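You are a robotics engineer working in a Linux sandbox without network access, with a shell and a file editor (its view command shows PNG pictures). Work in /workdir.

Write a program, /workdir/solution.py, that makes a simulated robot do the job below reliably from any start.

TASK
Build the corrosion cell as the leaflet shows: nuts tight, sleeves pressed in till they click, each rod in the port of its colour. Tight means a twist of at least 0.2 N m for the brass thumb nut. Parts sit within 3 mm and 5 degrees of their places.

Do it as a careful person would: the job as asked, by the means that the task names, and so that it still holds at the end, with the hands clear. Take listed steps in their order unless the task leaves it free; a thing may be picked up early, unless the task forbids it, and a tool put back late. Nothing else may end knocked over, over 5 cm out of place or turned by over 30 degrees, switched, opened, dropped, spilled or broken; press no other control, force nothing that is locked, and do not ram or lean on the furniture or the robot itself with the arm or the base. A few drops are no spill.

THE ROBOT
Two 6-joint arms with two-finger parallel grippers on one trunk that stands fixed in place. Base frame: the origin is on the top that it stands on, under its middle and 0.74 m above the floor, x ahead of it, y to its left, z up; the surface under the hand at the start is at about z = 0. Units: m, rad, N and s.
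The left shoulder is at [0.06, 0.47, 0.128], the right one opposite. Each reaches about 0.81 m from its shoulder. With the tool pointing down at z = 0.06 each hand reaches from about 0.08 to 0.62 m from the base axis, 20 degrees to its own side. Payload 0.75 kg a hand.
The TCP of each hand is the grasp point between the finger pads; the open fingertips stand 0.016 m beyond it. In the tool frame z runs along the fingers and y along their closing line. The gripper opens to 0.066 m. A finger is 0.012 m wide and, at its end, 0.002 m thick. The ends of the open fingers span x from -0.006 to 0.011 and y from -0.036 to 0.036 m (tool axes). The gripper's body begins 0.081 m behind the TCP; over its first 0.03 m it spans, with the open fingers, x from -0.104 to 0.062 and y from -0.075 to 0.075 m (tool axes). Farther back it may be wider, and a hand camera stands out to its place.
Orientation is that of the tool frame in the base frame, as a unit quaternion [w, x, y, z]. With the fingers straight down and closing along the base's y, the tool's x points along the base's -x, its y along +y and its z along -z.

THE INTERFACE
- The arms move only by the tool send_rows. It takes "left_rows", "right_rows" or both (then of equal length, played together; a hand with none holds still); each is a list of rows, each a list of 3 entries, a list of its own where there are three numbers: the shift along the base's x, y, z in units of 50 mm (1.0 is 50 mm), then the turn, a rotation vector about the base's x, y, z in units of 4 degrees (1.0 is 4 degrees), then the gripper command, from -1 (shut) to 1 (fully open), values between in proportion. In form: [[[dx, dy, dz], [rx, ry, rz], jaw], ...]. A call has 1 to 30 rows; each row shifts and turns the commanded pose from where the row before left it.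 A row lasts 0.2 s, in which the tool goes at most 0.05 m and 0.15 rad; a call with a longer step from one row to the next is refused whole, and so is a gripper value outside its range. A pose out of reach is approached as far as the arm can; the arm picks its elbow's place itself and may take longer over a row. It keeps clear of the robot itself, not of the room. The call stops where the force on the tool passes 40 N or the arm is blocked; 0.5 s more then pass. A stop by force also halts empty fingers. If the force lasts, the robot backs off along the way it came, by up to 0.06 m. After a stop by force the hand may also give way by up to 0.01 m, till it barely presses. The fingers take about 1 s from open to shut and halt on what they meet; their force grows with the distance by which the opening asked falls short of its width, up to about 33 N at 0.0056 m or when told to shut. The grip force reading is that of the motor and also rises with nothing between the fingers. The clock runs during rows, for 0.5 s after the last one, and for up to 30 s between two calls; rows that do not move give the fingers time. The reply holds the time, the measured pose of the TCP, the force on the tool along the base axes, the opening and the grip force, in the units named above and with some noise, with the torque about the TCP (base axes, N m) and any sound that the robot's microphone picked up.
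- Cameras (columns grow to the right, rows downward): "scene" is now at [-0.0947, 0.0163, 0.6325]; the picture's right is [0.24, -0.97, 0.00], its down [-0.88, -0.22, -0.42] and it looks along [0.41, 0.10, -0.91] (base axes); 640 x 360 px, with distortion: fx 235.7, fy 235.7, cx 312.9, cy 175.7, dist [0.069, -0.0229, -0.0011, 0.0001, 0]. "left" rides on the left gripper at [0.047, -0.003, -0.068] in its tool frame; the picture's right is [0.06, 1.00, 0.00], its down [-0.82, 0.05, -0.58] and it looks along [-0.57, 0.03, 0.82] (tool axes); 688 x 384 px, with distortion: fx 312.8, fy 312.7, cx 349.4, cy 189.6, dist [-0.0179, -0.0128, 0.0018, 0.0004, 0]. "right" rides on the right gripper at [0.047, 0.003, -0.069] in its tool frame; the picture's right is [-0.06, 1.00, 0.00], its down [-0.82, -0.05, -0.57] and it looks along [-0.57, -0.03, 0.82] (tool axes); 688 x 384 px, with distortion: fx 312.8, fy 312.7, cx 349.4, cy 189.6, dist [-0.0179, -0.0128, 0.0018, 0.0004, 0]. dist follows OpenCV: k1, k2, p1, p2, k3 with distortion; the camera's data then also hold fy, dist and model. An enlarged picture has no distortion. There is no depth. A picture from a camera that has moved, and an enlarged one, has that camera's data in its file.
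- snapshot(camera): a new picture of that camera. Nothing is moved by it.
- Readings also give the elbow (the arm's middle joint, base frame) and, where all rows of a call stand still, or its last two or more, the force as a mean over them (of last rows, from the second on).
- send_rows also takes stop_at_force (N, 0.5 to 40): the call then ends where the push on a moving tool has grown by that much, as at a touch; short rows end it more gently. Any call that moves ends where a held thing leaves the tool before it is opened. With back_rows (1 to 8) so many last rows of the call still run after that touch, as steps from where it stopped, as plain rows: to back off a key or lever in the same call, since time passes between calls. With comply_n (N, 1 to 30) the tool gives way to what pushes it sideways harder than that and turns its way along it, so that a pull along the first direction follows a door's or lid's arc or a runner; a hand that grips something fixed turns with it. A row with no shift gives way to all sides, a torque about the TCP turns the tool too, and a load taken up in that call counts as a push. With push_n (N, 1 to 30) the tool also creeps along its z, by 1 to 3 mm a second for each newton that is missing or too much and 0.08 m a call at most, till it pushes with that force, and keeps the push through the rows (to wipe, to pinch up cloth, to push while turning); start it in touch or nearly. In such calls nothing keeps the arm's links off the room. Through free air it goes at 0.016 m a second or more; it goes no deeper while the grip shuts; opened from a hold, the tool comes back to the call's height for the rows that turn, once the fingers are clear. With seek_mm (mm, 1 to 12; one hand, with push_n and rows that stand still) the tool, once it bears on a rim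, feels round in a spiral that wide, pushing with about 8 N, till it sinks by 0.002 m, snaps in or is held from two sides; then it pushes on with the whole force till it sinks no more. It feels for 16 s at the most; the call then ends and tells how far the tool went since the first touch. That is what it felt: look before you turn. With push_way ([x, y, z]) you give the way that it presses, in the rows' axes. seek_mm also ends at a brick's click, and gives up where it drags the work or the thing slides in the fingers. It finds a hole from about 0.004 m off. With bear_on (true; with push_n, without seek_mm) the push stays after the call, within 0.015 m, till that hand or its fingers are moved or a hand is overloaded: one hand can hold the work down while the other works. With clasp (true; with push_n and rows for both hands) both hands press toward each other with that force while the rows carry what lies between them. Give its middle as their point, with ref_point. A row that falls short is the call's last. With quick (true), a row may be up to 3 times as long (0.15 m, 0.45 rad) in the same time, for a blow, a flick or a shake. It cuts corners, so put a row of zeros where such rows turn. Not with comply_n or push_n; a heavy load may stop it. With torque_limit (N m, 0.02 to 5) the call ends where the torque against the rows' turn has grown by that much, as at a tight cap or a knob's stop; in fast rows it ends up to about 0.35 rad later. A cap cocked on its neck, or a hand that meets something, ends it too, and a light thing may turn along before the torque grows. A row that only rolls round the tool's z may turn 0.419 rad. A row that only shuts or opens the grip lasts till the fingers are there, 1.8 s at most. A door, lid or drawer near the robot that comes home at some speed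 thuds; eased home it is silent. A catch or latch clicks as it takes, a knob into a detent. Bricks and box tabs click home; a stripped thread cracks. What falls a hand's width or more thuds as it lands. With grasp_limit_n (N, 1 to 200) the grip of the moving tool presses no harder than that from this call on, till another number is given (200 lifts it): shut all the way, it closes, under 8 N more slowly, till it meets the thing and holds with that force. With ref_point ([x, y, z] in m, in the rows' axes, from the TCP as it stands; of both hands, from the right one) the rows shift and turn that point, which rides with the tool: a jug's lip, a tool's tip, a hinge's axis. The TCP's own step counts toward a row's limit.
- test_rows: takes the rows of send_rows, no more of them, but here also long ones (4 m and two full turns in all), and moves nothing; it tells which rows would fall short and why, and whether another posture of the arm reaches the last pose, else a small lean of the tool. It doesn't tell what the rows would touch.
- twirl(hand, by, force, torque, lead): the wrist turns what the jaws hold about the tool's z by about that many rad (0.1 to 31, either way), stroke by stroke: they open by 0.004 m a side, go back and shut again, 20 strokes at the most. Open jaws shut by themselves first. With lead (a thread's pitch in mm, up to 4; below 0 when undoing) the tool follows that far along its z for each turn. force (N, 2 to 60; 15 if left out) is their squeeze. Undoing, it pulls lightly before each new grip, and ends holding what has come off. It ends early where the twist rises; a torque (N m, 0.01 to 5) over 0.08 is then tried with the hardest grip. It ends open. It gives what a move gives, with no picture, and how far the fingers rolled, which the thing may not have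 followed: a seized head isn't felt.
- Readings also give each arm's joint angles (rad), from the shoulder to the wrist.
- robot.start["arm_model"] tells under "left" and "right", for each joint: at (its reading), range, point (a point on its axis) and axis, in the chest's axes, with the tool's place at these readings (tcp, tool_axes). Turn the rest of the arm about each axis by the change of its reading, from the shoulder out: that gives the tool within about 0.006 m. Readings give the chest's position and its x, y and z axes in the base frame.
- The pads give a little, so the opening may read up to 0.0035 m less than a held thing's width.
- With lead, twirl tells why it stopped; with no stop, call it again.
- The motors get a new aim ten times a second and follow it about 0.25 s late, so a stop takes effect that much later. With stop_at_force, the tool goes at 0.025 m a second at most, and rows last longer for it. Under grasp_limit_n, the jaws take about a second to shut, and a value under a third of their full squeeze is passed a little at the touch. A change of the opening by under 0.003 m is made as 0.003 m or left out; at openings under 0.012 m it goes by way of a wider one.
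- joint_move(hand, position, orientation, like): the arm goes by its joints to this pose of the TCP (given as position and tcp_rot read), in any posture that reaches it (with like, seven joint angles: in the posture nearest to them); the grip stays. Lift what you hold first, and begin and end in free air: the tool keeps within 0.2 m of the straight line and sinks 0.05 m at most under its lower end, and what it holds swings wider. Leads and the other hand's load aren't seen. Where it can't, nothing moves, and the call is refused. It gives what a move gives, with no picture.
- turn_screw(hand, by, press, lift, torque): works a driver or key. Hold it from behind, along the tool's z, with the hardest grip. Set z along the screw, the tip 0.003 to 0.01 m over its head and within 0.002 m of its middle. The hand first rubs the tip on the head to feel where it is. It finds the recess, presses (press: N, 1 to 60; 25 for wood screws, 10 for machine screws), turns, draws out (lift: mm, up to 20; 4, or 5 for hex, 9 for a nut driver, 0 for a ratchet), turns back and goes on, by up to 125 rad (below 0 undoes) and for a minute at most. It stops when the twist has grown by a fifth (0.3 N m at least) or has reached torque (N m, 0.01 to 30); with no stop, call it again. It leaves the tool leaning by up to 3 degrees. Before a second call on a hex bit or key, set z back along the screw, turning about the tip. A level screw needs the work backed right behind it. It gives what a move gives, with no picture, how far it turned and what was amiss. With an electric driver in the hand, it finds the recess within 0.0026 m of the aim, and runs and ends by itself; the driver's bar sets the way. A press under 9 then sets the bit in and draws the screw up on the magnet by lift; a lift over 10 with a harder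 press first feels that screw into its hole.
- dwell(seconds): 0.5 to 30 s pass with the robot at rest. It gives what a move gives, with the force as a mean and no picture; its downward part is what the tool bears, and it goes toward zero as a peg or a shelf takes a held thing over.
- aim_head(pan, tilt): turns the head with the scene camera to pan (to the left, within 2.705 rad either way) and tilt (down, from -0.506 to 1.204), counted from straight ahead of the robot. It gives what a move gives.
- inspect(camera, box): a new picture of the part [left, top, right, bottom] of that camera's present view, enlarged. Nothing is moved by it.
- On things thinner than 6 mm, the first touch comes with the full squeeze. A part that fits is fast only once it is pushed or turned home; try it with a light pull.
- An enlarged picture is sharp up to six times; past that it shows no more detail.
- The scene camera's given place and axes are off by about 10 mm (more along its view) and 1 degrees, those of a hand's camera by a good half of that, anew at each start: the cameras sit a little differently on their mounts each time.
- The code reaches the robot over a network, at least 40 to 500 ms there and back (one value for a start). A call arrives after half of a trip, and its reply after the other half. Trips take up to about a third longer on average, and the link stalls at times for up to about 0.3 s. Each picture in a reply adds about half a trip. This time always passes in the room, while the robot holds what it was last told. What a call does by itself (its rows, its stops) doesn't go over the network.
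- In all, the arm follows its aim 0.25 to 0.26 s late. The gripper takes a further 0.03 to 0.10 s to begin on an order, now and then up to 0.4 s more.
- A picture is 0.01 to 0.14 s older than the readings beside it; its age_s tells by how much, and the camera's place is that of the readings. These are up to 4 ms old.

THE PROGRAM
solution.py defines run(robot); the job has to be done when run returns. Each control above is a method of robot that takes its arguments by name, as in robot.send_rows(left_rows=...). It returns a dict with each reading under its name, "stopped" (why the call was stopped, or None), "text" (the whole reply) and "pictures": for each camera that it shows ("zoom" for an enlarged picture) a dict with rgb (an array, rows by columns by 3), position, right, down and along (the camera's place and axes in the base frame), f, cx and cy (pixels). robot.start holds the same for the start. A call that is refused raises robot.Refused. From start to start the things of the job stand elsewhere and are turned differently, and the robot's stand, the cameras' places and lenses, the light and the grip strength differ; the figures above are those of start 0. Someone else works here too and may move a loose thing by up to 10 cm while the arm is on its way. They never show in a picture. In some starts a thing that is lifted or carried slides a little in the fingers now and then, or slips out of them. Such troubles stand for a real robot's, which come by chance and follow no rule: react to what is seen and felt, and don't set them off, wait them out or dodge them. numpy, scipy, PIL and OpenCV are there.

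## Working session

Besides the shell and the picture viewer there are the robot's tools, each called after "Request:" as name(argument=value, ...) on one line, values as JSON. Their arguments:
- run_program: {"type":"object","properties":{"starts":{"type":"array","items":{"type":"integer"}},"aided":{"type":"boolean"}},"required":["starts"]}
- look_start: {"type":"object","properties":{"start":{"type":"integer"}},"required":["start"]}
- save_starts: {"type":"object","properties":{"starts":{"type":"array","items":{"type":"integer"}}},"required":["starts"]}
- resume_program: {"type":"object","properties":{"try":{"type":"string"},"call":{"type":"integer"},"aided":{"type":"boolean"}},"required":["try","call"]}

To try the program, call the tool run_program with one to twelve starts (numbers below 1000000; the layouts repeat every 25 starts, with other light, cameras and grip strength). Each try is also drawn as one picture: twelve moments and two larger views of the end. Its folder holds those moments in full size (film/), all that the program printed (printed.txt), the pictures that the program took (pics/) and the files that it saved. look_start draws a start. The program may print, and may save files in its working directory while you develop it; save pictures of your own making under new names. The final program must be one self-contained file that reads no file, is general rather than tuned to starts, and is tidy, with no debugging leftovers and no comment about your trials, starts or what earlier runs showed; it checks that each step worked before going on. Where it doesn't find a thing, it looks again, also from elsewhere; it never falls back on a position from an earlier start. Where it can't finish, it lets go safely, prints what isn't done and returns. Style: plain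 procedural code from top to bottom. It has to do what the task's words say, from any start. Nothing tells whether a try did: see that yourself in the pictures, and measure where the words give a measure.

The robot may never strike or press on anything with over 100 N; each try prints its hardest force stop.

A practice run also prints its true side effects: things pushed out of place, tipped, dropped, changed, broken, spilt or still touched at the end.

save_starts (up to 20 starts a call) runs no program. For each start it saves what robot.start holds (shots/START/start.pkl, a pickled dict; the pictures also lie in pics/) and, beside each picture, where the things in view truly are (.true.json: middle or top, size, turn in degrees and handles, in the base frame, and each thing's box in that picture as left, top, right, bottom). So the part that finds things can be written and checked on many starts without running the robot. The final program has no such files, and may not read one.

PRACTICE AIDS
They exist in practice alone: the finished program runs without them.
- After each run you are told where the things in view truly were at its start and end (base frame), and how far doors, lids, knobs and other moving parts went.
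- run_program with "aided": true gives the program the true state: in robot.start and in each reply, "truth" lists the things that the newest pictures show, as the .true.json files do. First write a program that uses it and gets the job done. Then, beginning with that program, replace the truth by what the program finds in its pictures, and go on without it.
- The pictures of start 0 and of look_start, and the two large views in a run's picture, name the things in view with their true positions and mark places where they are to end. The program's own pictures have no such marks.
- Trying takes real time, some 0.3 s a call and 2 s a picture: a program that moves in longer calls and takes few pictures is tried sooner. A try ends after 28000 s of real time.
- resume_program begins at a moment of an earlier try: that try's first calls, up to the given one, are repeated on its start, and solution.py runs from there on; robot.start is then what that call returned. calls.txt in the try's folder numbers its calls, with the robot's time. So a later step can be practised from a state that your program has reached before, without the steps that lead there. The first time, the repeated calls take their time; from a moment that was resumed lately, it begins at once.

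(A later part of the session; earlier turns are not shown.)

```bash
cd /workdir && cat src/g_handle.py src/h_survey.py
```

```text
# ---------------------------------------------------------------- measuring a part

def measure(arm, part, radius, view=None):
    """Finds a standing part within a radius of where it is thought to be. Returns its pose, or None."""
    kind = part["kind"]
    view = view or look(arm, extent(kind, part["pose"], radius))
    if arm["load"] is not None:
        arm["load"]["pose"] = hand_at(arm) @ arm["grip"]
    lean = 0.02 if "rod" in kind else 0.01 if kind == "lid" else UPRIGHT
    others = screens(arm["things"], part) + ([([(0, 0, 0, RACK_DEPTH, 0.02)], part["pose"])] if "rod" in kind else [])
    doubt = [0.003, 0.003, 0.0015, lean, lean, 0.05 if kind in KEYED else 0]
    T, share, _ = search_model(view, MODELS[kind], part["pose"], radius, doubt, others)[0]
    note('measure',part['name'],dbg(view,kind,(kind,T),others=others,T=T,guess=part['pose']),fmt(T),'%.2f'%share,'was',fmt(part['pose']),tru(kind,T))
    if share < 0.45:
        return None
    return T if "rod" in kind else upright(*T[:3, 3], yaw_of(T))


def locate(arm, part, radius, view=None):
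    """Measures a part anew; one that is not there counts as lost."""
    set_pose(arm["things"], part, measure(arm, part, radius, view))
    if part["pose"] is None:
        raise Trouble("the %s is not where it was" % part["name"])


def see_load(arm):
    """Measures how the held part sits in the fingers."""
    kind = arm["load"]["kind"]
    view = look(arm, extent(kind, hand_at(arm) @ arm["grip"], 0.008))
    hand, model = hand_at(arm), MODELS[kind]
    pinch = hand @ pose((0, 0, 0.008))
    part = inverse(pinch) @ hand @ arm["grip"]

    def edges_of(T, view):
        points, tangents, _ = outline(model, T @ part, view)
        return apply(part, points), tangents @ part[:3, :3].T

    doubt = [0.002, 0.001, 0.002, 0.02, 0.05, 0.03 if model["radius"] > 0.02 else 0]
    fits = [fit_edges([view], edges_of, nudged(pinch, np.array(x)), doubt, 0.003, model["faint"])
            for x in [(0,) * 6, (0, 0, 0.003, 0, 0, 0), (0, 0, 0, 0, 0.04, 0), (0, 0, 0, 0, -0.04, 0)]]
    T, share, _ = max(fits, key=lambda fit: fit[1])
    note('load',kind,dbg(view,'load_'+kind,(kind,T@part),T=T@part,hand=hand,grip=arm['grip'],width=arm['width']),'%.2f'%share,difference(pinch,T)*[1e3,1e3,1e3,57.3,57.3,57.3],fmt(T@part),tru(kind,T@part))
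    if share > 0.4:
        arm["grip"] = inverse(hand) @ T @ part


# ---------------------------------------------------------------- choosing grips

HOVER = 0.045       # how far from a part the hand stops to look at it
LOOSE = 0.009       # how far the fingers open to let go
HEADINGS = np.arange(24) * 15 * DEG


def grasp_pose(kind, T, heading, pitch, way=1):
    """The hand's pose on a part at T; for a ring, way tells which side of it is pinched."""
    grip, R = HANDLING[kind], tool_axes(heading, pitch)
    pinch = apply(T, (0, 0, grip["height"])) + way * grip["aside"] * R[:, 1]
    return pose(pinch - R @ (0 if kind == "nut" else 2 * MM, 0, TIP[2] - grip["depth"]), R)


def backed_off(T, distance):
    return shifted(T, -distance * T[:3, 2])


def pose_cost(arm, poses, opening, around):
    """How awkward or tight it is to move the hand between these poses; infinite if it cannot be done."""
    postures = [joints_for(arm, T) for T in poses]
    if any(q is None for q in postures) or np.ptp(postures, axis=0).max() > 1.2:
        return math.inf
    balls = hand_points(opening)
    gap = min(clearance(arm["side"], q, T, balls, around) for q, T in zip(postures, poses))
    return math.inf if gap < 1.5 * MM else max(map(strain, postures)) + 0.008 / min(gap, 0.03)


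def pick_cost(arm, kind, T, around):
    grip = HANDLING[kind]
    return pose_cost(arm, [T, backed_off(T, HOVER), raised(T, grip["lift"])], grip["opening"], around)


def place_cost(arm, kind, T, around):
    grip = HANDLING[kind]
    return pose_cost(arm, [T, raised(T, grip["rise"])], grip["width"] + LOOSE, around)


def plan_grasp(arms, part, seat):
    """The best arm, and heading, pitch and way, to take a part such that it can then be put on its seat."""
    kind, turn = part["kind"], yaw_of(seat) - yaw_of(part["pose"])
    around, liked = obstacles(arms[0]["things"], [part]), 15 * DEG if "rod" in kind else 0.0
    best = (math.inf, None, None)
    for pitch in sorted(np.arange(-2, 10) * 5 * DEG, key=lambda pitch: abs(pitch - liked - 0.01)):
        extra = (4 if pitch < liked else 2) * abs(pitch - liked)
        for arm in arms if extra + 0.6 < best[0] else ():
            for way in (1, -1) if HANDLING[kind]["aside"] else (1,):
                places = np.array([place_cost(arm, kind, grasp_pose(kind, seat, h + turn, pitch, way), around)
                                   for h in HEADINGS])
                for heading, place in zip(HEADINGS, places if kind in KEYED else [places.min()] * len(places)):
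                    if extra + place < best[0]:
                        T = grasp_pose(kind, part["pose"], heading, pitch, way)
                        cost = extra + place + pick_cost(arm, kind, T, around)
                        best = (cost, arm, (heading, pitch, way)) if cost < best[0] else best
    return best


def turned_to_suit(arm, seat):
    """The seat, turned about its axis as suits the arm best unless the held part is keyed."""
    part, around = arm["load"], obstacles(arm["things"], [arm["load"]])
    turns = [upright(0, 0, 0, turn) for turn in np.arange(1 if part["kind"] in KEYED else 48) * 7.5 * DEG]
    costs = [place_cost(arm, part["kind"], seat @ turn @ inverse(arm["grip"]), around) for turn in turns]
    if min(costs) == math.inf:
        raise Trouble("the %s cannot be put in its place as it is held" % part["name"])
    return turns[int(np.argmin(costs))]


# ---------------------------------------------------------------- taking hold

def close_in(arm, T):
    """Brings the hand from its hover onto a pose."""
    glide(arm, backed_off(T, 0.025))
    glide(arm, T, 0.008)
    settle(arm, T, 1.2 * MM, 1.2 * MM)
    note('closed in',fmt(inverse(T)@hand_at(arm)))
    if length((hand_at(arm) - T)[:3, 3]) > 0.004:
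        raise Trouble("the %s hand does not get to its place" % arm["side"])


def grips(arm, kind):
    return -0.0045 < arm["width"] - HANDLING[kind]["width"] < 0.003 and arm["width"] > 0.0018


def pick(arm, part, how):
    kind, grip = part["kind"], HANDLING[part["kind"]]
    arm["opening"] = grip["opening"]
    travel(arm, backed_off(grasp_pose(kind, part["pose"], *how), HOVER))
    locate(arm, part, 0.012)
    close_in(arm, grasp_pose(kind, part["pose"], *how))
    locate(arm, part, 0.003)
    shut(arm)
    note('closed',arm['width'],arm['reply'][arm['side']+'_grip_force'])
    if not grips(arm, kind):
        raise Trouble("the %s was missed" % part["name"])
    arm["load"], arm["grip"], part["home"] = part, inverse(hand_at(arm)) @ part["pose"], part["pose"]
    lift(arm, grip["lift"])
    learn_sag(arm, 1.0)
    if not grips(arm, kind):
        raise Trouble("the %s slipped out" % part["name"])
    see_load(arm)


# ---------------------------------------------------------------- putting down

def foot_at(arm, q=None):
    """The place of the held part's foot, or of the empty hand."""
    return (hand_at(arm, q) @ (np.eye(4) if arm["load"] is None else arm["grip"]))[:3, 3]


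def dipped(arm, q, depth):
    """The posture q lowered at the shoulder alone, which moves things at its own height straight down."""
    return q + SHOULDER_JOINT * depth / length((foot_at(arm, q) - SHOULDER[arm["side"]])[:2])


def dip(arm, depth, step=0.003):
    """Lowers the hand at the shoulder alone."""
    start, n = arm["aim"].copy(), math.ceil(depth / step)
    start[1] = arm["q"][1]
    path = [dipped(arm, start, depth * t) for t in np.arange(n + 1) / n]
    play_freely(arm, [q + SHOULDER_JOINT * friction(start) for q in path + path[-1:]] + path[-1:])


def come_down(arm, goal):
    """Shakes the joints to the middle of their friction just above a posture, and lowers the shoulder onto it."""
    band, above = friction(goal) + 0.0015, dipped(arm, goal, -0.004)
    play_freely(arm, [above + band * (a, -abs(a) - 0.5, a, a, a, a) for a in DITHER[2:]]
                + [goal + SHOULDER_JOINT * band] * 2 + [goal])


def line_up(arm, mouth):
    """Brings the held part to rest a little above the mouth of its seat, such that the shoulder can lower it in."""
    for attempt in range(8):
        come_down(arm, dipped(arm, need_joints(arm, mouth @ inverse(arm["grip"])), -0.005))
        if attempt == 0:
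            see_load(arm)
        else:
            look(arm)
        height = foot_at(arm)[2] - mouth[2, 3]
        miss = (foot_at(arm, dipped(arm, arm["q"], height)) - mouth[:3, 3])[:2]
        note('line_up',miss*1e3,'%.1f'%(height*1e3),(arm['q']-arm['aim'])*1e3)
        if length(miss) < (0.45 + 0.08 * attempt) * MM and height > 0.5 * MM:
            return
        learn_sag(arm, 0.8 if attempt == 0 else 0.4)


def sink(arm, T):
    """Lowers the hand straight toward T, against whatever it meets."""
    play_freely(arm, against_friction(arm["aim"], straight_path(arm, hand_at(arm, arm["aim"]), T, 0.005)))
    note('sink',(hand_at(arm)[:3,3]-T[:3,3])*1e3,arm['force'],arm['width'])


def lower(arm, seat, entry, rest):
    """Lowers the held part into a seat that it enters at one height and comes to rest in at another."""
    height = lambda: foot_at(arm)[2] - seat[2, 3]
    mouth, first = raised(seat, entry), min(entry - rest, 0.01)
    for _ in range(3):
        glide(arm, raised(mouth, 0.01) @ inverse(arm["grip"]))
        line_up(arm, mouth)
        dip(arm, height() - entry + first + 0.001)
        note('dipped to %.1f of %.1f'%(height()*1e3,entry*1e3),(foot_at(arm)-seat[:3,3])*1e3,arm['force'])
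        if height() > entry - 0.6 * first:
            dip(arm, 0.007)
            note('dipped more to %.1f'%(height()*1e3),(foot_at(arm)-seat[:3,3])*1e3,arm['force'])
        if height() < entry - 0.55 * first:
            break
    else:
        raise Trouble("the %s does not enter its seat" % arm["load"]["name"])
    for beyond in (0.002, 0.006, 0.011):
        if height() > rest + 1.2 * MM:
            sink(arm, raised(seat, rest - beyond) @ inverse(arm["grip"]))
    note('lowered to %.1f'%(height()*1e3),(foot_at(arm)-seat[:3,3])*1e3)
    if height() > rest + 3.5 * MM:
        raise Trouble("the %s sticks above its seat" % arm["load"]["name"])


def let_go(arm):
    part = arm["load"]
    part["pose"] = hand_at(arm) @ arm["grip"]
    glide(arm, hand_at(arm))
    set_opening(arm, HANDLING[part["kind"]]["width"] + LOOSE)
    arm["load"] = None
    lift(arm, 0.05)


def set_down(arm, place):
    """Stands the held part on the bench, or a rod in its slot of the rack."""
    part = arm["load"]
    place = upright(*place[:3, 3], yaw_of(place))
    travel(arm, raised(place, HANDLING[part["kind"]]["lift"]) @ inverse(arm["grip"]))
    lower(arm, place, RACK_DEPTH if "rod" in part["kind"] else 0.005, 0.0)
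    let_go(arm)
    part["pose"] = place


def back_off(arm):
    """Frees a hand after trouble: it puts back what it still holds, and rises."""
    part = arm["load"]
    if part is not None and not grips(arm, part["kind"]):
        part["pose"] = arm["load"] = None
    if arm["load"] is not None:
        lift(arm, HANDLING[part["kind"]]["rise"] if foot_at(arm)[2] < 0.13 else 0.02)
        see_load(arm)
        set_down(arm, part["home"])
    elif not arm["parked"]:
        set_opening(arm, min(FULL_OPENING, max(arm["opening"], arm["width"] + LOOSE)))
        lift(arm, 0.05)
# ---------------------------------------------------------------- looking round

# Heading and pitch of the views from which an arm is calibrated.
CALIBRATION_VIEWS = [(0, 0), (1.7, 0.1), (0, 0.4), (-1.7, -0.15), (-2.6, -0.3)]


def reach_of(arm, T):
    return length((T[:3, 3] - SHOULDER[arm["side"]])[:2])


def scene_view(job):
    """The whole bench as the scene camera sees it, with the arms out of the way."""
    robot = job["robot"]
    for arm in job["arms"]:
        park(arm)
    picture = robot.snapshot(camera="scene")["pictures"]["scene"]
    whole = make_view(picture, nudged(given_pose(picture), job["eye"]))
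    xs, ys = np.linspace(*BENCH[:2], 4), np.linspace(*BENCH[2:], 4)
    boxes = [zoom_box(whole, [(x, y, 0) for x in xs[i:i + 2] for y in ys[j:j + 2]], 107) for i, j in np.ndindex(3, 3)]
    view = mosaic([robot.inspect(camera="scene", box=box)["pictures"]["zoom"] for box in boxes], whole["camera"])
    note('scene view',dbg(view,'scene'))
    return view


def lookouts(things):
    """Points of the bench to search by hand: those behind the rack and the cell first."""
    rack, stand = the(things, "rack")["pose"], the(things, "stand")["pose"]
    points = [] if rack is None else [apply(rack, (0.09, y, 0)) for y in (0.06, -0.12)]
    points += [] if stand is None else [stand[:3, 3] * (1, 1, 0) + d for d in ((0.11, 0, 0), (0.05, -0.12, 0))]
    return points + [np.array([x, y, 0]) for y in (-0.45, -0.18, 0.15, 0.42) for x in (0.18, 0.36, 0.54)]


def find(job, wanted):
    """Looks for those of the wanted things that are lost: with the scene camera, then from place to place by hand."""
    things = job["things"]
    lost = lambda: [thing["name"] for thing in wanted if thing["pose"] is None]
    if lost():
        take_stock(things, scene_view(job))
    for point in lookouts(things):
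        if not lost():
            return
        note('searching',lost(),point)
        arm = min(job["arms"], key=lambda arm: reach_of(arm, pose(point)))
        try:
            place = viewpoint(arm, point, 0.3, margin=0.04)
        except Trouble:
            continue
        arm["opening"] = FULL_OPENING
        travel(arm, place)
        view = look(arm)
        note('search view',dbg(view,'search'))
        take_stock(things, view)
    if lost():
        raise Trouble("not to be found: " + ", ".join(lost()))


def sight(arm, part, heading, pitch):
    """Looks at a large part from one more side, and calibrates the arm by all that it has seen."""
    kind, model = part["kind"], MODELS[part["kind"]]
    middle = apply(part["pose"], (0, 0, 0.6 * model["middle"]))
    travel(arm, viewpoint(arm, middle, 0.24 if kind == "lid" else 0.29, heading, pitch, 0.025))
    if not arm["sightings"] and not calibrate_fingers(arm):
        raise Trouble("the %s camera does not see its fingers" % arm["side"])
    T, share, _ = fit_part(look(arm), kind, part["pose"], 0.07, 0.04)
    if share > 0.4:
        view = look(arm, extent(kind, T, 0.008))
        T, share, covariance = fit_model([view], model, T, [0.01, 0.01, 0.008, 0.05, 0.05, 0.08], 0.003)
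        note('sight',arm['side'],dbg(view,'cal_'+kind,(kind,T),T=T),fmt(T),'%.2f'%share,'was',fmt(part['pose']),tru(kind,T))
    if share < 0.6:
        set_pose(arm["things"], part, None)
        raise Trouble("the %s is not where it was" % kind)
    set_pose(arm["things"], part, add_sighting(arm, view, T, covariance, kind))


def calibrate(job, arm):
    """Calibrates an arm on the nearer of stand and lid. The second arm takes over the first one's frame."""
    things = job["things"]
    stand, lid = the(things, "stand"), the(things, "lid")
    find(job, [thing for thing in things if thing["kind"] not in ("nut", "sleeve")])
    near = min(stand, lid, key=lambda part: reach_of(arm, part["pose"]) + 0.1 * (part is lid))
    known = stand["pose"] if arm["other"]["sightings"] else None
    arm["sightings"] = []
    for part, views in ((near, CALIBRATION_VIEWS), (stand, CALIBRATION_VIEWS[:2] if near is lid else [])):
        for heading, pitch in views:
            sight(arm, part, heading, pitch)
    if known is not None:
        arm["base"] = known @ inverse(stand["pose"]) @ arm["base"]
    places = calibrate_arm(arm)
    misses = [length((camera_at(arm, s["q"]) @ s["seen"] - places[s["mark"]])[:3, 3]) for s in arm["sightings"]]
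    note('calibrated',arm['side'],np.array(misses)*1e3,'offsets',arm['offsets']*1e3,'base',fmt(arm['base']))
    if max(misses) > 0.003 or apart(arm["base"], np.eye(4)) > 0.03:
        for other in job["arms"]:
            other["sightings"], other["base"] = [], np.eye(4)
        raise Trouble("the %s arm's views do not agree" % arm["side"])
    for kind, T in places.items():
        set_pose(things, the(things, kind), T)


def calibrate_scene_camera(job):
    """Sets the scene camera right by the stand and the lid, and finds everything else again."""
    things, view = job["things"], scene_view(job)
    points, pixels = [], []
    for kind in KEYED:
        T, share, _ = fit_part(view, kind, the(things, kind)["pose"], 0.06, 0.04)
        if share < 0.6:
            set_pose(things, the(things, kind), None)
            raise Trouble("the %s is not where it was" % kind)
        edge = outline(MODELS[kind], T, view)[0][::20]
        points.append(apply(the(things, kind)["pose"], edge))
        pixels.append(project(view, apply(T, edge)))

    def misfit(x):
        error = project(dict(view, camera=nudged(view["camera"], x)), np.vstack(points)) - np.vstack(pixels)
        return np.r_[x / 0.015, error.ravel() / 1.5]

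    job["eye"] = robust_fit(misfit, robust_fit(misfit, np.zeros(6), 6), 6)
    note('eye',job['eye']*1e3,'misfit %.2f'%(1.5*abs(misfit(job['eye'])[6:]).max()))
    for thing in things:
        thing["doubt"], thing["pose"] = 0.0, thing["pose"] if thing["kind"] in KEYED else None
    take_stock(things, dict(view, camera=nudged(view["camera"], job["eye"])))
    note('stock',*['\n   %s %s %s'%(t['name'],t['pose'] is not None and fmt(t['pose']),t['pose'] is not None and tru(t['kind'],t['pose'])) for t in things])


def calibrate_all(job):
    """Calibrates both arms and the scene camera."""
    job["eye"] = np.zeros(6)
    for arm in job["arms"]:
        arm["sightings"], arm["base"] = [], np.eye(4)
    for arm in job["arms"]:
        calibrate(job, arm)
    calibrate_scene_camera(job)
```

```bash
cd /workdir && cat src/i_steps.py src/z_main.py my/z_hooks.py
```

```text
# ---------------------------------------------------------------- putting a part in its place

def look_at_cell(arm, heading=0.0):
    """Views the cell from above and measures where it stands."""
    mark = cell_mark(arm["things"])
    travel(arm, viewpoint(arm, apply(the(arm["things"], "stand")["pose"], (0, 0, 0.08)), 0.24, heading))
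    locate(arm, mark, 0.012)


def check_seated(arm, part, seat):
    """Looks whether a part that was let go sits on its seat, and if so makes it part of the cell."""
    things, kind = arm["things"], part["kind"]
    stand, pinch = the(things, "stand"), (0, 0, HANDLING[kind]["height"])
    for heading in (None, 0.0, 1.6)[1 if MODELS[kind]["radius"] > 0.02 else 0:]:
        part["pose"] = stand["pose"] @ seat
        if heading is not None:
            travel(arm, viewpoint(arm, apply(part["pose"], pinch), 0.2, heading))
        if kind != "lid":
            locate(arm, cell_mark(things), 0.008)
        part["pose"] = stand["pose"] @ seat
        T = measure(arm, part, 0.008)
        if T is not None:
            error = apply(T, pinch) - apply(part["pose"], pinch)
            note('seated',part['name'],error*1e3)
            if length(error[:2]) < 3 * MM and abs(error[2]) < 3 * MM:
                part["seat"] = seat @ pose(inverse(part["pose"])[:2] @ T[:, 3] @ np.eye(3)[:2]) if kind == "jar" else seat
                return
    part["pose"] = T
    raise Trouble("the %s does not sit in its place" % part["name"])


def install(job, part, seat):
    """Takes a loose part and puts it on its seat, which is given in the stand's frame."""
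    things, kind = job["things"], part["kind"]
    stand, handling = the(things, "stand"), HANDLING[kind]
    find(job, things)
    _, arm, how = plan_grasp(job["arms"], part, stand["pose"] @ seat)
    note('PLAN',part['name'],arm and arm['side'],how and np.array(how[:2])/DEG,_)
    if arm is None:
        raise Trouble("no hand can bring the %s to its place" % part["name"])
    if kind == "lid":
        look_at_cell(arm)
    pick(arm, part, how)
    seat = seat @ turned_to_suit(arm, stand["pose"] @ seat)
    travel(arm, raised(stand["pose"] @ seat, handling["rise"]) @ inverse(arm["grip"]))
    see_load(arm)
    if kind != "lid":
        locate(arm, cell_mark(things), 0.012)
    arm["heard"] = ""
    lower(arm, stand["pose"] @ seat, handling["entry"], handling["rest"])
    if kind == "sleeve" and how[1] < 7 * DEG:
        press(arm, stand["pose"] @ seat @ inverse(arm["grip"]))
    part["fast"] = kind != "nut" and (kind != "sleeve" or clicked(arm))
    let_go(arm)
    check_seated(arm, part, raised(seat, 0.0 if part["fast"] else handling["rest"]))


def pair_off(job, parts, seats):
    """The part that is to go on the first of the seats, chosen such that one hand reaches each part and its seat."""
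    cell = the(job["things"], "stand")["pose"]
    costs = [[min(max(0, reach_of(arm, part["pose"]) - 0.5) ** 2 + 3 * max(0, reach_of(arm, cell @ seat) - 0.5) ** 2
                  for arm in job["arms"]) for part in parts] for seat in seats]
    return parts[linear_sum_assignment(costs)[1][0]]


def install_next(job, name, seats):
    """Puts one of the loose parts of this name on the first of the seats that are left for them."""
    find(job, job["things"])
    parts = [thing for thing in job["things"] if thing["name"] == name and thing["seat"] is None]
    install(job, pair_off(job, parts, seats), seats[0])


# ---------------------------------------------------------------- working on a part in the cell

def upright_hand(job, part, opening, pose_of, turns):
    """The arm, and heading and pitch, with which a hand works on a part of the cell as nearly upright as can be."""
    around, options = obstacles(job["things"], [part]), []
    for arm in job["arms"]:
        for pitch in np.arange(9) * 1.5 * DEG:
            for heading in bearing(arm["side"], part["pose"][:3, 3]) + np.array(turns):
                T = pose_of(part, heading, pitch)
                cost = pose_cost(arm, [T, backed_off(T, HOVER)], opening, around)
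                options.append((cost + 12 * pitch, len(options), arm, heading, pitch))
    cost, _, arm, heading, pitch = min(options)
    note('UPRIGHT',part['name'],arm['side'],heading/DEG,pitch/DEG,cost)
    if cost == math.inf:
        raise Trouble("no hand reaches the %s in its place" % part["name"])
    return arm, heading, pitch


def hover_over(job, part, opening, pose_of, turns):
    """Brings a hand over a part of the cell, measures the cell, and returns the arm, its heading and its pitch."""
    find(job, job["things"])
    arm, heading, pitch = upright_hand(job, part, opening, pose_of, turns)
    arm["opening"] = opening
    travel(arm, backed_off(pose_of(part, heading, pitch), HOVER))
    locate(arm, cell_mark(job["things"]), 0.012)
    return arm, heading, pitch


# ---------------------------------------------------------------- the sleeves

def clicked(arm):
    return "snap" in arm["heard"] or "click" in arm["heard"]


def press(arm, T):
    """Pushes the hand ever harder toward a point below T, till a click is heard or the fingers slide on."""
    for depth in np.arange(0.006, 0.052, 0.005):
        if clicked(arm) or arm["force"][2] > 31 or hand_at(arm)[2, 3] < T[2, 3] - 0.003:
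            return
        sink(arm, raised(T, -depth))


def fingertips_on(sleeve, heading, pitch):
    R = tool_axes(heading, pitch)
    return pose(apply(sleeve["pose"], (0, 0, MODELS["sleeve"]["top"])) - R @ TIP, R)


def press_home(job, sleeve):
    """Presses a sleeve that stands in its port home with the fingertips."""
    arm, heading, pitch = hover_over(job, sleeve, 0.0125, fingertips_on, HEADINGS)
    T = fingertips_on(sleeve, heading, pitch)
    close_in(arm, raised(T, 0.005))
    arm["heard"] = ""
    dip(arm, hand_at(arm)[2, 3] - T[2, 3] + 0.002)
    press(arm, T)
    sleeve["fast"] = clicked(arm)
    glide(arm, hand_at(arm))
    lift(arm, 0.05)
    if not sleeve["fast"]:
        raise Trouble("a sleeve does not click")


# ---------------------------------------------------------------- the nuts

LEAD = 1.25 * MM / (2 * math.pi)    # the thread's way for each rad
ROLL_STIFFNESS = 8.6                # N m for each rad by which the last joint trails its command
TIGHT = 0.2                         # N m
NUT_OPENING = 0.037


def on_nut(nut, heading, pitch):
    return grasp_pose("nut", nut["pose"], heading, pitch)


def nut_height(nut):
    return nut["seat"][2, 3] - NUT_SEAT * MM


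def set_nut_height(things, nut, height):
    nut["seat"] = raised(nut["seat"], float(np.clip(height, 0, HANDLING["nut"]["rest"])) - nut_height(nut))
    nut["pose"] = the(things, "stand")["pose"] @ nut["seat"]


def surround_nut(job, nut):
    """Puts open fingers round a nut on its stud. Returns the arm and the angles between which its hand can roll."""
    arm, heading, pitch = hover_over(job, nut, NUT_OPENING + 0.003, on_nut, [0.0])
    T = measure(arm, nut, 0.004)
    if T is None:
        raise Trouble("a nut is not seen on its stud")
    note('nut height %.1f, measured %.1f'%(nut_height(nut)*1e3,(nut_height(nut)+T[2,3]-nut['pose'][2,3])*1e3))
    close_in(arm, on_nut(nut, heading, pitch))
    around, balls, span = obstacles(job["things"], [nut]), hand_points(NUT_OPENING), []
    for sign in (-1, 1):
        postures = [np.r_[arm["aim"][:5], sign * a] for a in np.arange(0.5, 2.65, 0.15)]
        free = [clearance(arm["side"], q, hand_at(arm, q), balls[len(FINGER_POINTS) * 2:], around) > 0.012 for q in postures]
        span.append(postures[max(0, (free + [False]).index(False) - 1)][5])
    note('span',span)
    return arm, span


def regrip(arm, nut, angle, force):
    """Lets go of the nut, rolls back to an angle, follows the nut down and grips it again."""
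    set_opening(arm, NUT_OPENING)
    stopped = roll(arm, angle)
    above = hand_at(arm)[2, 3] - on_nut(nut, 0.0, 0.0)[2, 3]
    if above > 1.2 * MM and not stopped:
        dip(arm, above - 0.3 * MM)
    shut(arm, force)
    note('regrip',(hand_at(arm)[:3,3]-on_nut(nut,0,0)[:3,3])*1e3,arm['width'],arm['reply'][arm['side']+'_grip_force'])
    if stopped or not grips(arm, "nut"):
        raise Trouble("the fingers lost a nut")


def lag_after_roll(arm, to, step=0.4):
    """Rolls the hand, and returns how far its last joint then trails."""
    if roll(arm, to, step):
        raise Trouble("the hand was stopped while turning a nut")
    note('rolled to %.2f lag %.1f torque %.2f'%(to,(arm['aim'][5]-arm['q'][5])*1e3,arm['reply'][arm['side']+'_ft_torque'][2]),arm['force'],(hand_at(arm)[:3,3])*1e3)
    return arm["aim"][5] - arm["q"][5]


def leave_nut(arm):
    set_opening(arm, NUT_OPENING)
    roll(arm, 0.0)
    lift(arm, 0.05)


def run_down(job, nut):
    """Spins a nut down till it is a little above the lid, which one nut alone would tilt."""
    arm, (low, high) = surround_nut(job, nut)
    while nut_height(nut) > 1.3 * MM:
        angle = min(high - low, (nut_height(nut) - 1.2 * MM) / LEAD)
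        regrip(arm, nut, max(low, min(-angle / 2, high - angle)), 14)
        lag_after_roll(arm, arm["aim"][5] + angle)
        set_nut_height(job["things"], nut, nut_height(nut) - angle * LEAD)
    leave_nut(arm)


def tighten(job, nut):
    """Turns a nut with a light grip till it resists, and then in short strokes with the hardest grip till it is tight."""
    arm, (low, high) = surround_nut(job, nut)
    roll(arm, -0.45)
    free = lag_after_roll(arm, 0.45, 0.3)
    twist = lambda to, step: (lag_after_roll(arm, to, step) - free) * ROLL_STIFFNESS
    snug, twists = nut["fast"], []
    for _ in range(8):
        if snug:
            break
        regrip(arm, nut, low, 14)
        for to in np.linspace(low, high, 2 + int((high - low) / 1.1))[1:]:
            set_nut_height(job["things"], nut, nut_height(nut) - (to - arm["aim"][5]) * LEAD)
            snug = twist(to, 0.4) > 0.075
            if snug:
                break
    while len(twists) < 14 and not (twists and (twists[-1] > 0.3 or len(twists) > 1 and min(twists[-2:]) > TIGHT)):
        regrip(arm, nut, -0.45, 200)
        twists.append(twist(0.45, 0.15))
    note('TWISTS',np.array(twists))
    nut["fast"] = max(twists[-2:]) > TIGHT
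    leave_nut(arm)
    if not nut["fast"]:
        raise Trouble("a nut does not get tight")
# ---------------------------------------------------------------- the job

def persist(job, step, *arguments, tries=5):
    """Carries out a step; after trouble it frees the hands and begins the step again."""
    for left in range(tries - 1, -1, -1):
        note('STEP',step.__name__,[a for a in arguments if isinstance(a,str)],checkpoint(job))
        try:
            return step(job, *arguments)
        except (Trouble, job["robot"].Refused) as trouble:
            note('TROUBLE',trouble,trouble_picture(job))
            print("%s; %s" % (trouble, "trying again" if left else "giving up"))
            for arm in job["arms"]:
                back_off(arm)
    raise Trouble("a step failed %d times" % tries)


def install_all(job, name, places):
    """Puts the parts of a name on their seats, given in mm in the stand's frame."""
    seats = [pose(np.array(place) * MM) for place in places]
    for done in range(len(seats) - sum(t["name"] == name and t["seat"] is None for t in job["things"]), len(seats)):
        persist(job, install_next, name, seats[done:], tries=7)


def build_cell(job):
    """The leaflet's steps, in their order."""
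    things = job["things"]
    of_kind = lambda kind: [thing for thing in things if thing["kind"] == kind]
    install_all(job, "jar", [(0, 0, JAR_SEAT)])
    install_all(job, "gasket", [(*the(things, "jar")["seat"][:2, 3] / MM, GASKET_SEAT)])
    install_all(job, "lid", [(0, 0, LID_SEAT)])

    install_all(job, "nut", [(x, y, NUT_SEAT) for x, y in STUDS])
    if len(loose(things, "sleeve")) == len(PORTS):
        for step in (run_down, tighten, tighten):
            for nut in of_kind("nut"):
                persist(job, step, nut, tries=3)

    install_all(job, "sleeve", [(x, y, LID_SEAT + z - SPIGOT) for _, (x, y, z) in PORTS[::-1]])
    for sleeve in of_kind("sleeve"):
        if not sleeve["fast"]:
            persist(job, press_home, sleeve, tries=3)

    for colour in dict(PORTS):
        install_all(job, colour + " rod", [(x, y, ROD_SEAT) for c, (x, y, _) in PORTS if c == colour])


def new_job(robot):
    things = new_things()
    right, left = (new_arm(robot, side, things) for side in ("right", "left"))
    right["other"], left["other"] = left, right
    return {"robot": robot, "things": things, "arms": [right, left], "eye": np.zeros(6)}


def clear_the_view(job):
    """Lifts the hands well over the bench, of which nothing is known yet, and turns the head toward it."""
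    for arm in job["arms"]:
        if hand_at(arm)[2, 3] < 0.3:
            play_freely(arm, [arm["aim"] - SHOULDER_JOINT * a for a in (0.1, 0.2, 0.3)])
        park(arm)
    job["robot"].aim_head(pan=0.0, tilt=1.0)


def run(robot):
    job = new_job(robot)
    try:
        persist(job, clear_the_view)
        persist(job, calibrate_all)
        build_cell(job)
    except (Trouble, robot.Refused) as trouble:
        print("Stopped:", trouble)
    for arm in job["arms"]:
        try:
            if arm["load"] is not None:
                back_off(arm)
            park(arm)
        except (Trouble, robot.Refused) as trouble:
            print("The %s hand is not clear: %s" % (arm["side"], trouble))
    parts = [thing for thing in job["things"] if thing["kind"] in HANDLING]
    undone = [part["name"] + (" not in place" if part["seat"] is None else " not fast")
              for part in parts if part["seat"] is None or not part["fast"]]
    print("Not done: " + ", ".join(undone) if undone else "The cell is built.")
# ---- development hooks (not part of the final program)
import os as _os, pickle as _pk, time as _time, traceback as _tb
np.set_printoptions(precision=2,suppress=True,linewidth=200)
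_LOG=open('log.txt','w'); _os.makedirs('dbg',exist_ok=True); _os.makedirs('states',exist_ok=True)
_S={'calls':0,'clock':0,'n':0,'t0':_time.time(),'truth':None}
def note(*a): print('[%d|%.0f|%.0f]'%(_S['calls'],_S['clock'],_time.time()-_S['t0']),*a,file=_LOG,flush=True)
def fmt(T): return '(%.1f %.1f %.1f | tilt %.1f %.1f yaw %.1f)'%(*(T[:3,3]*1000),T[0,2]/DEG,T[1,2]/DEG,yaw_of(T)/DEG)
def tru(kind,T):
    w={'rod':'electrode','long rod':'electrode'}.get(kind,kind); c=[t for t in _S['truth'] or [] if t['name'].split()[-1] in (w,kind.split()[-1])]
    if not c: return ''
    t=min(c,key=lambda t:length(np.subtract(t['centre'][:2],T[:2,3])))
    return 'TRUE %.0f %.0f z %.0f..%.0f yaw %s'%(t['centre'][0]*1e3,t['centre'][1]*1e3,t['foot_top_z'][0]*1e3,t['foot_top_z'][1]*1e3,t.get('yaw')) if length(np.subtract(t['centre'][:2],T[:2,3]))<0.06 else ''
class Wrap:
    def __init__(s,rb): s.rb=rb; s.start=rb.start; s.Refused=rb.Refused
    def __getattr__(s,name):
        def call(**k):
            r=getattr(s.rb,name)(**k); _S['calls']+=1; _S['clock']=r.get('clock',_S['clock'])
            if r.get('truth'): _S['truth']=r['truth']
            extra=[l for l in r['text'].split('\n') if not l.startswith(('clock','left_','right_','chest','head pan','left joints allow','right joints allow','taken')) and 'times; it has' not in l]
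            if name not in('snapshot','inspect','joint_move') and (r['stopped'] or 'heard' in r['text'] or 'out of reach' in r['text'] or 'push_n' in k):
                h=k.get('hand') or ('left' if 'left_rows' in k else 'right')
                note('   >',name,'F',r.get(h+'_ft_force'),'w',r.get(h+'_gripper_width'),'|',' / '.join(extra)[:420])
            return r
        return call
def _draw(view,P):
    im=np.ascontiguousarray((255*(np.clip(view['rgb'][:,:,::-1],0,255)/255)**0.8).astype(np.uint8))
    for k,pts in enumerate(P):
        for u in project(view,pts):
            if abs(u).max()<3000: cv2.circle(im,tuple(int(v) for v in u*8),7,[(255,0,255),(0,255,255),(255,255,0)][k%3],-1,cv2.LINE_AA,3)
    return im
def dbg(view,name,*items,others=(),**extra):
    _S['n']+=1; f='dbg/%03d_%s'%(_S['n'],name.replace(' ','_'))
    cv2.imwrite(f+'.jpg',_draw(view,[apply(T,outline(MODELS[k],T,view,others,7)[0]) for k,T in items]))
    d={k:v for k,v in view.items() if k not in('rgb','raw','hidden','hsv')}; d['pic']={k:v for k,v in view['raw'].items() if k!='rgb'}
    d['jpg']=cv2.imencode('.jpg',np.clip(view['raw']['rgb'],0,255).astype(np.uint8),[cv2.IMWRITE_JPEG_QUALITY,97])[1]; d['hidden']=None if view['hidden'] is None else cv2.imencode('.png',view['hidden'])[1]; d.update(extra,others=others)
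    _pk.dump(d,open(f+'.pkl','wb'))
    return '#%d'%_S['n']
_make_view=make_view
def make_view(picture,camera):
    v=_make_view(picture,camera); v['raw']=picture; return v
def checkpoint(job):
    rb=job['robot']
    for o in [job]+job['arms']: o['robot']=None
    _pk.dump(dict(job=job,calls=_S['calls'],pictures={k:dict(p,rgb=p['rgb'][:,:,:1]*0) for k,p in rb.start['pictures'].items()}),open('states/%d.pkl'%_S['calls'],'wb'))
    for o in [job]+job['arms']: o['robot']=rb
    return ''
def trouble_picture(job):
    return _tb.format_exc().strip().split('\n')[-3].strip()[-60:]
def load_state(path,robot):
    d=_pk.load(open(path,'rb')); _S['calls']=d['calls']; robot.start=dict(robot.start,pictures=d['pictures']); job=d['job']
    for o in [job]+job['arms']: o['robot']=robot
    return job
_run=run
def run(robot):
    try: _run(Wrap(robot))
    finally: note('END'); print('calls',_S['calls'],'clock %.0f'%_S['clock'],'real %.0f'%(_time.time()-_S['t0']))
```

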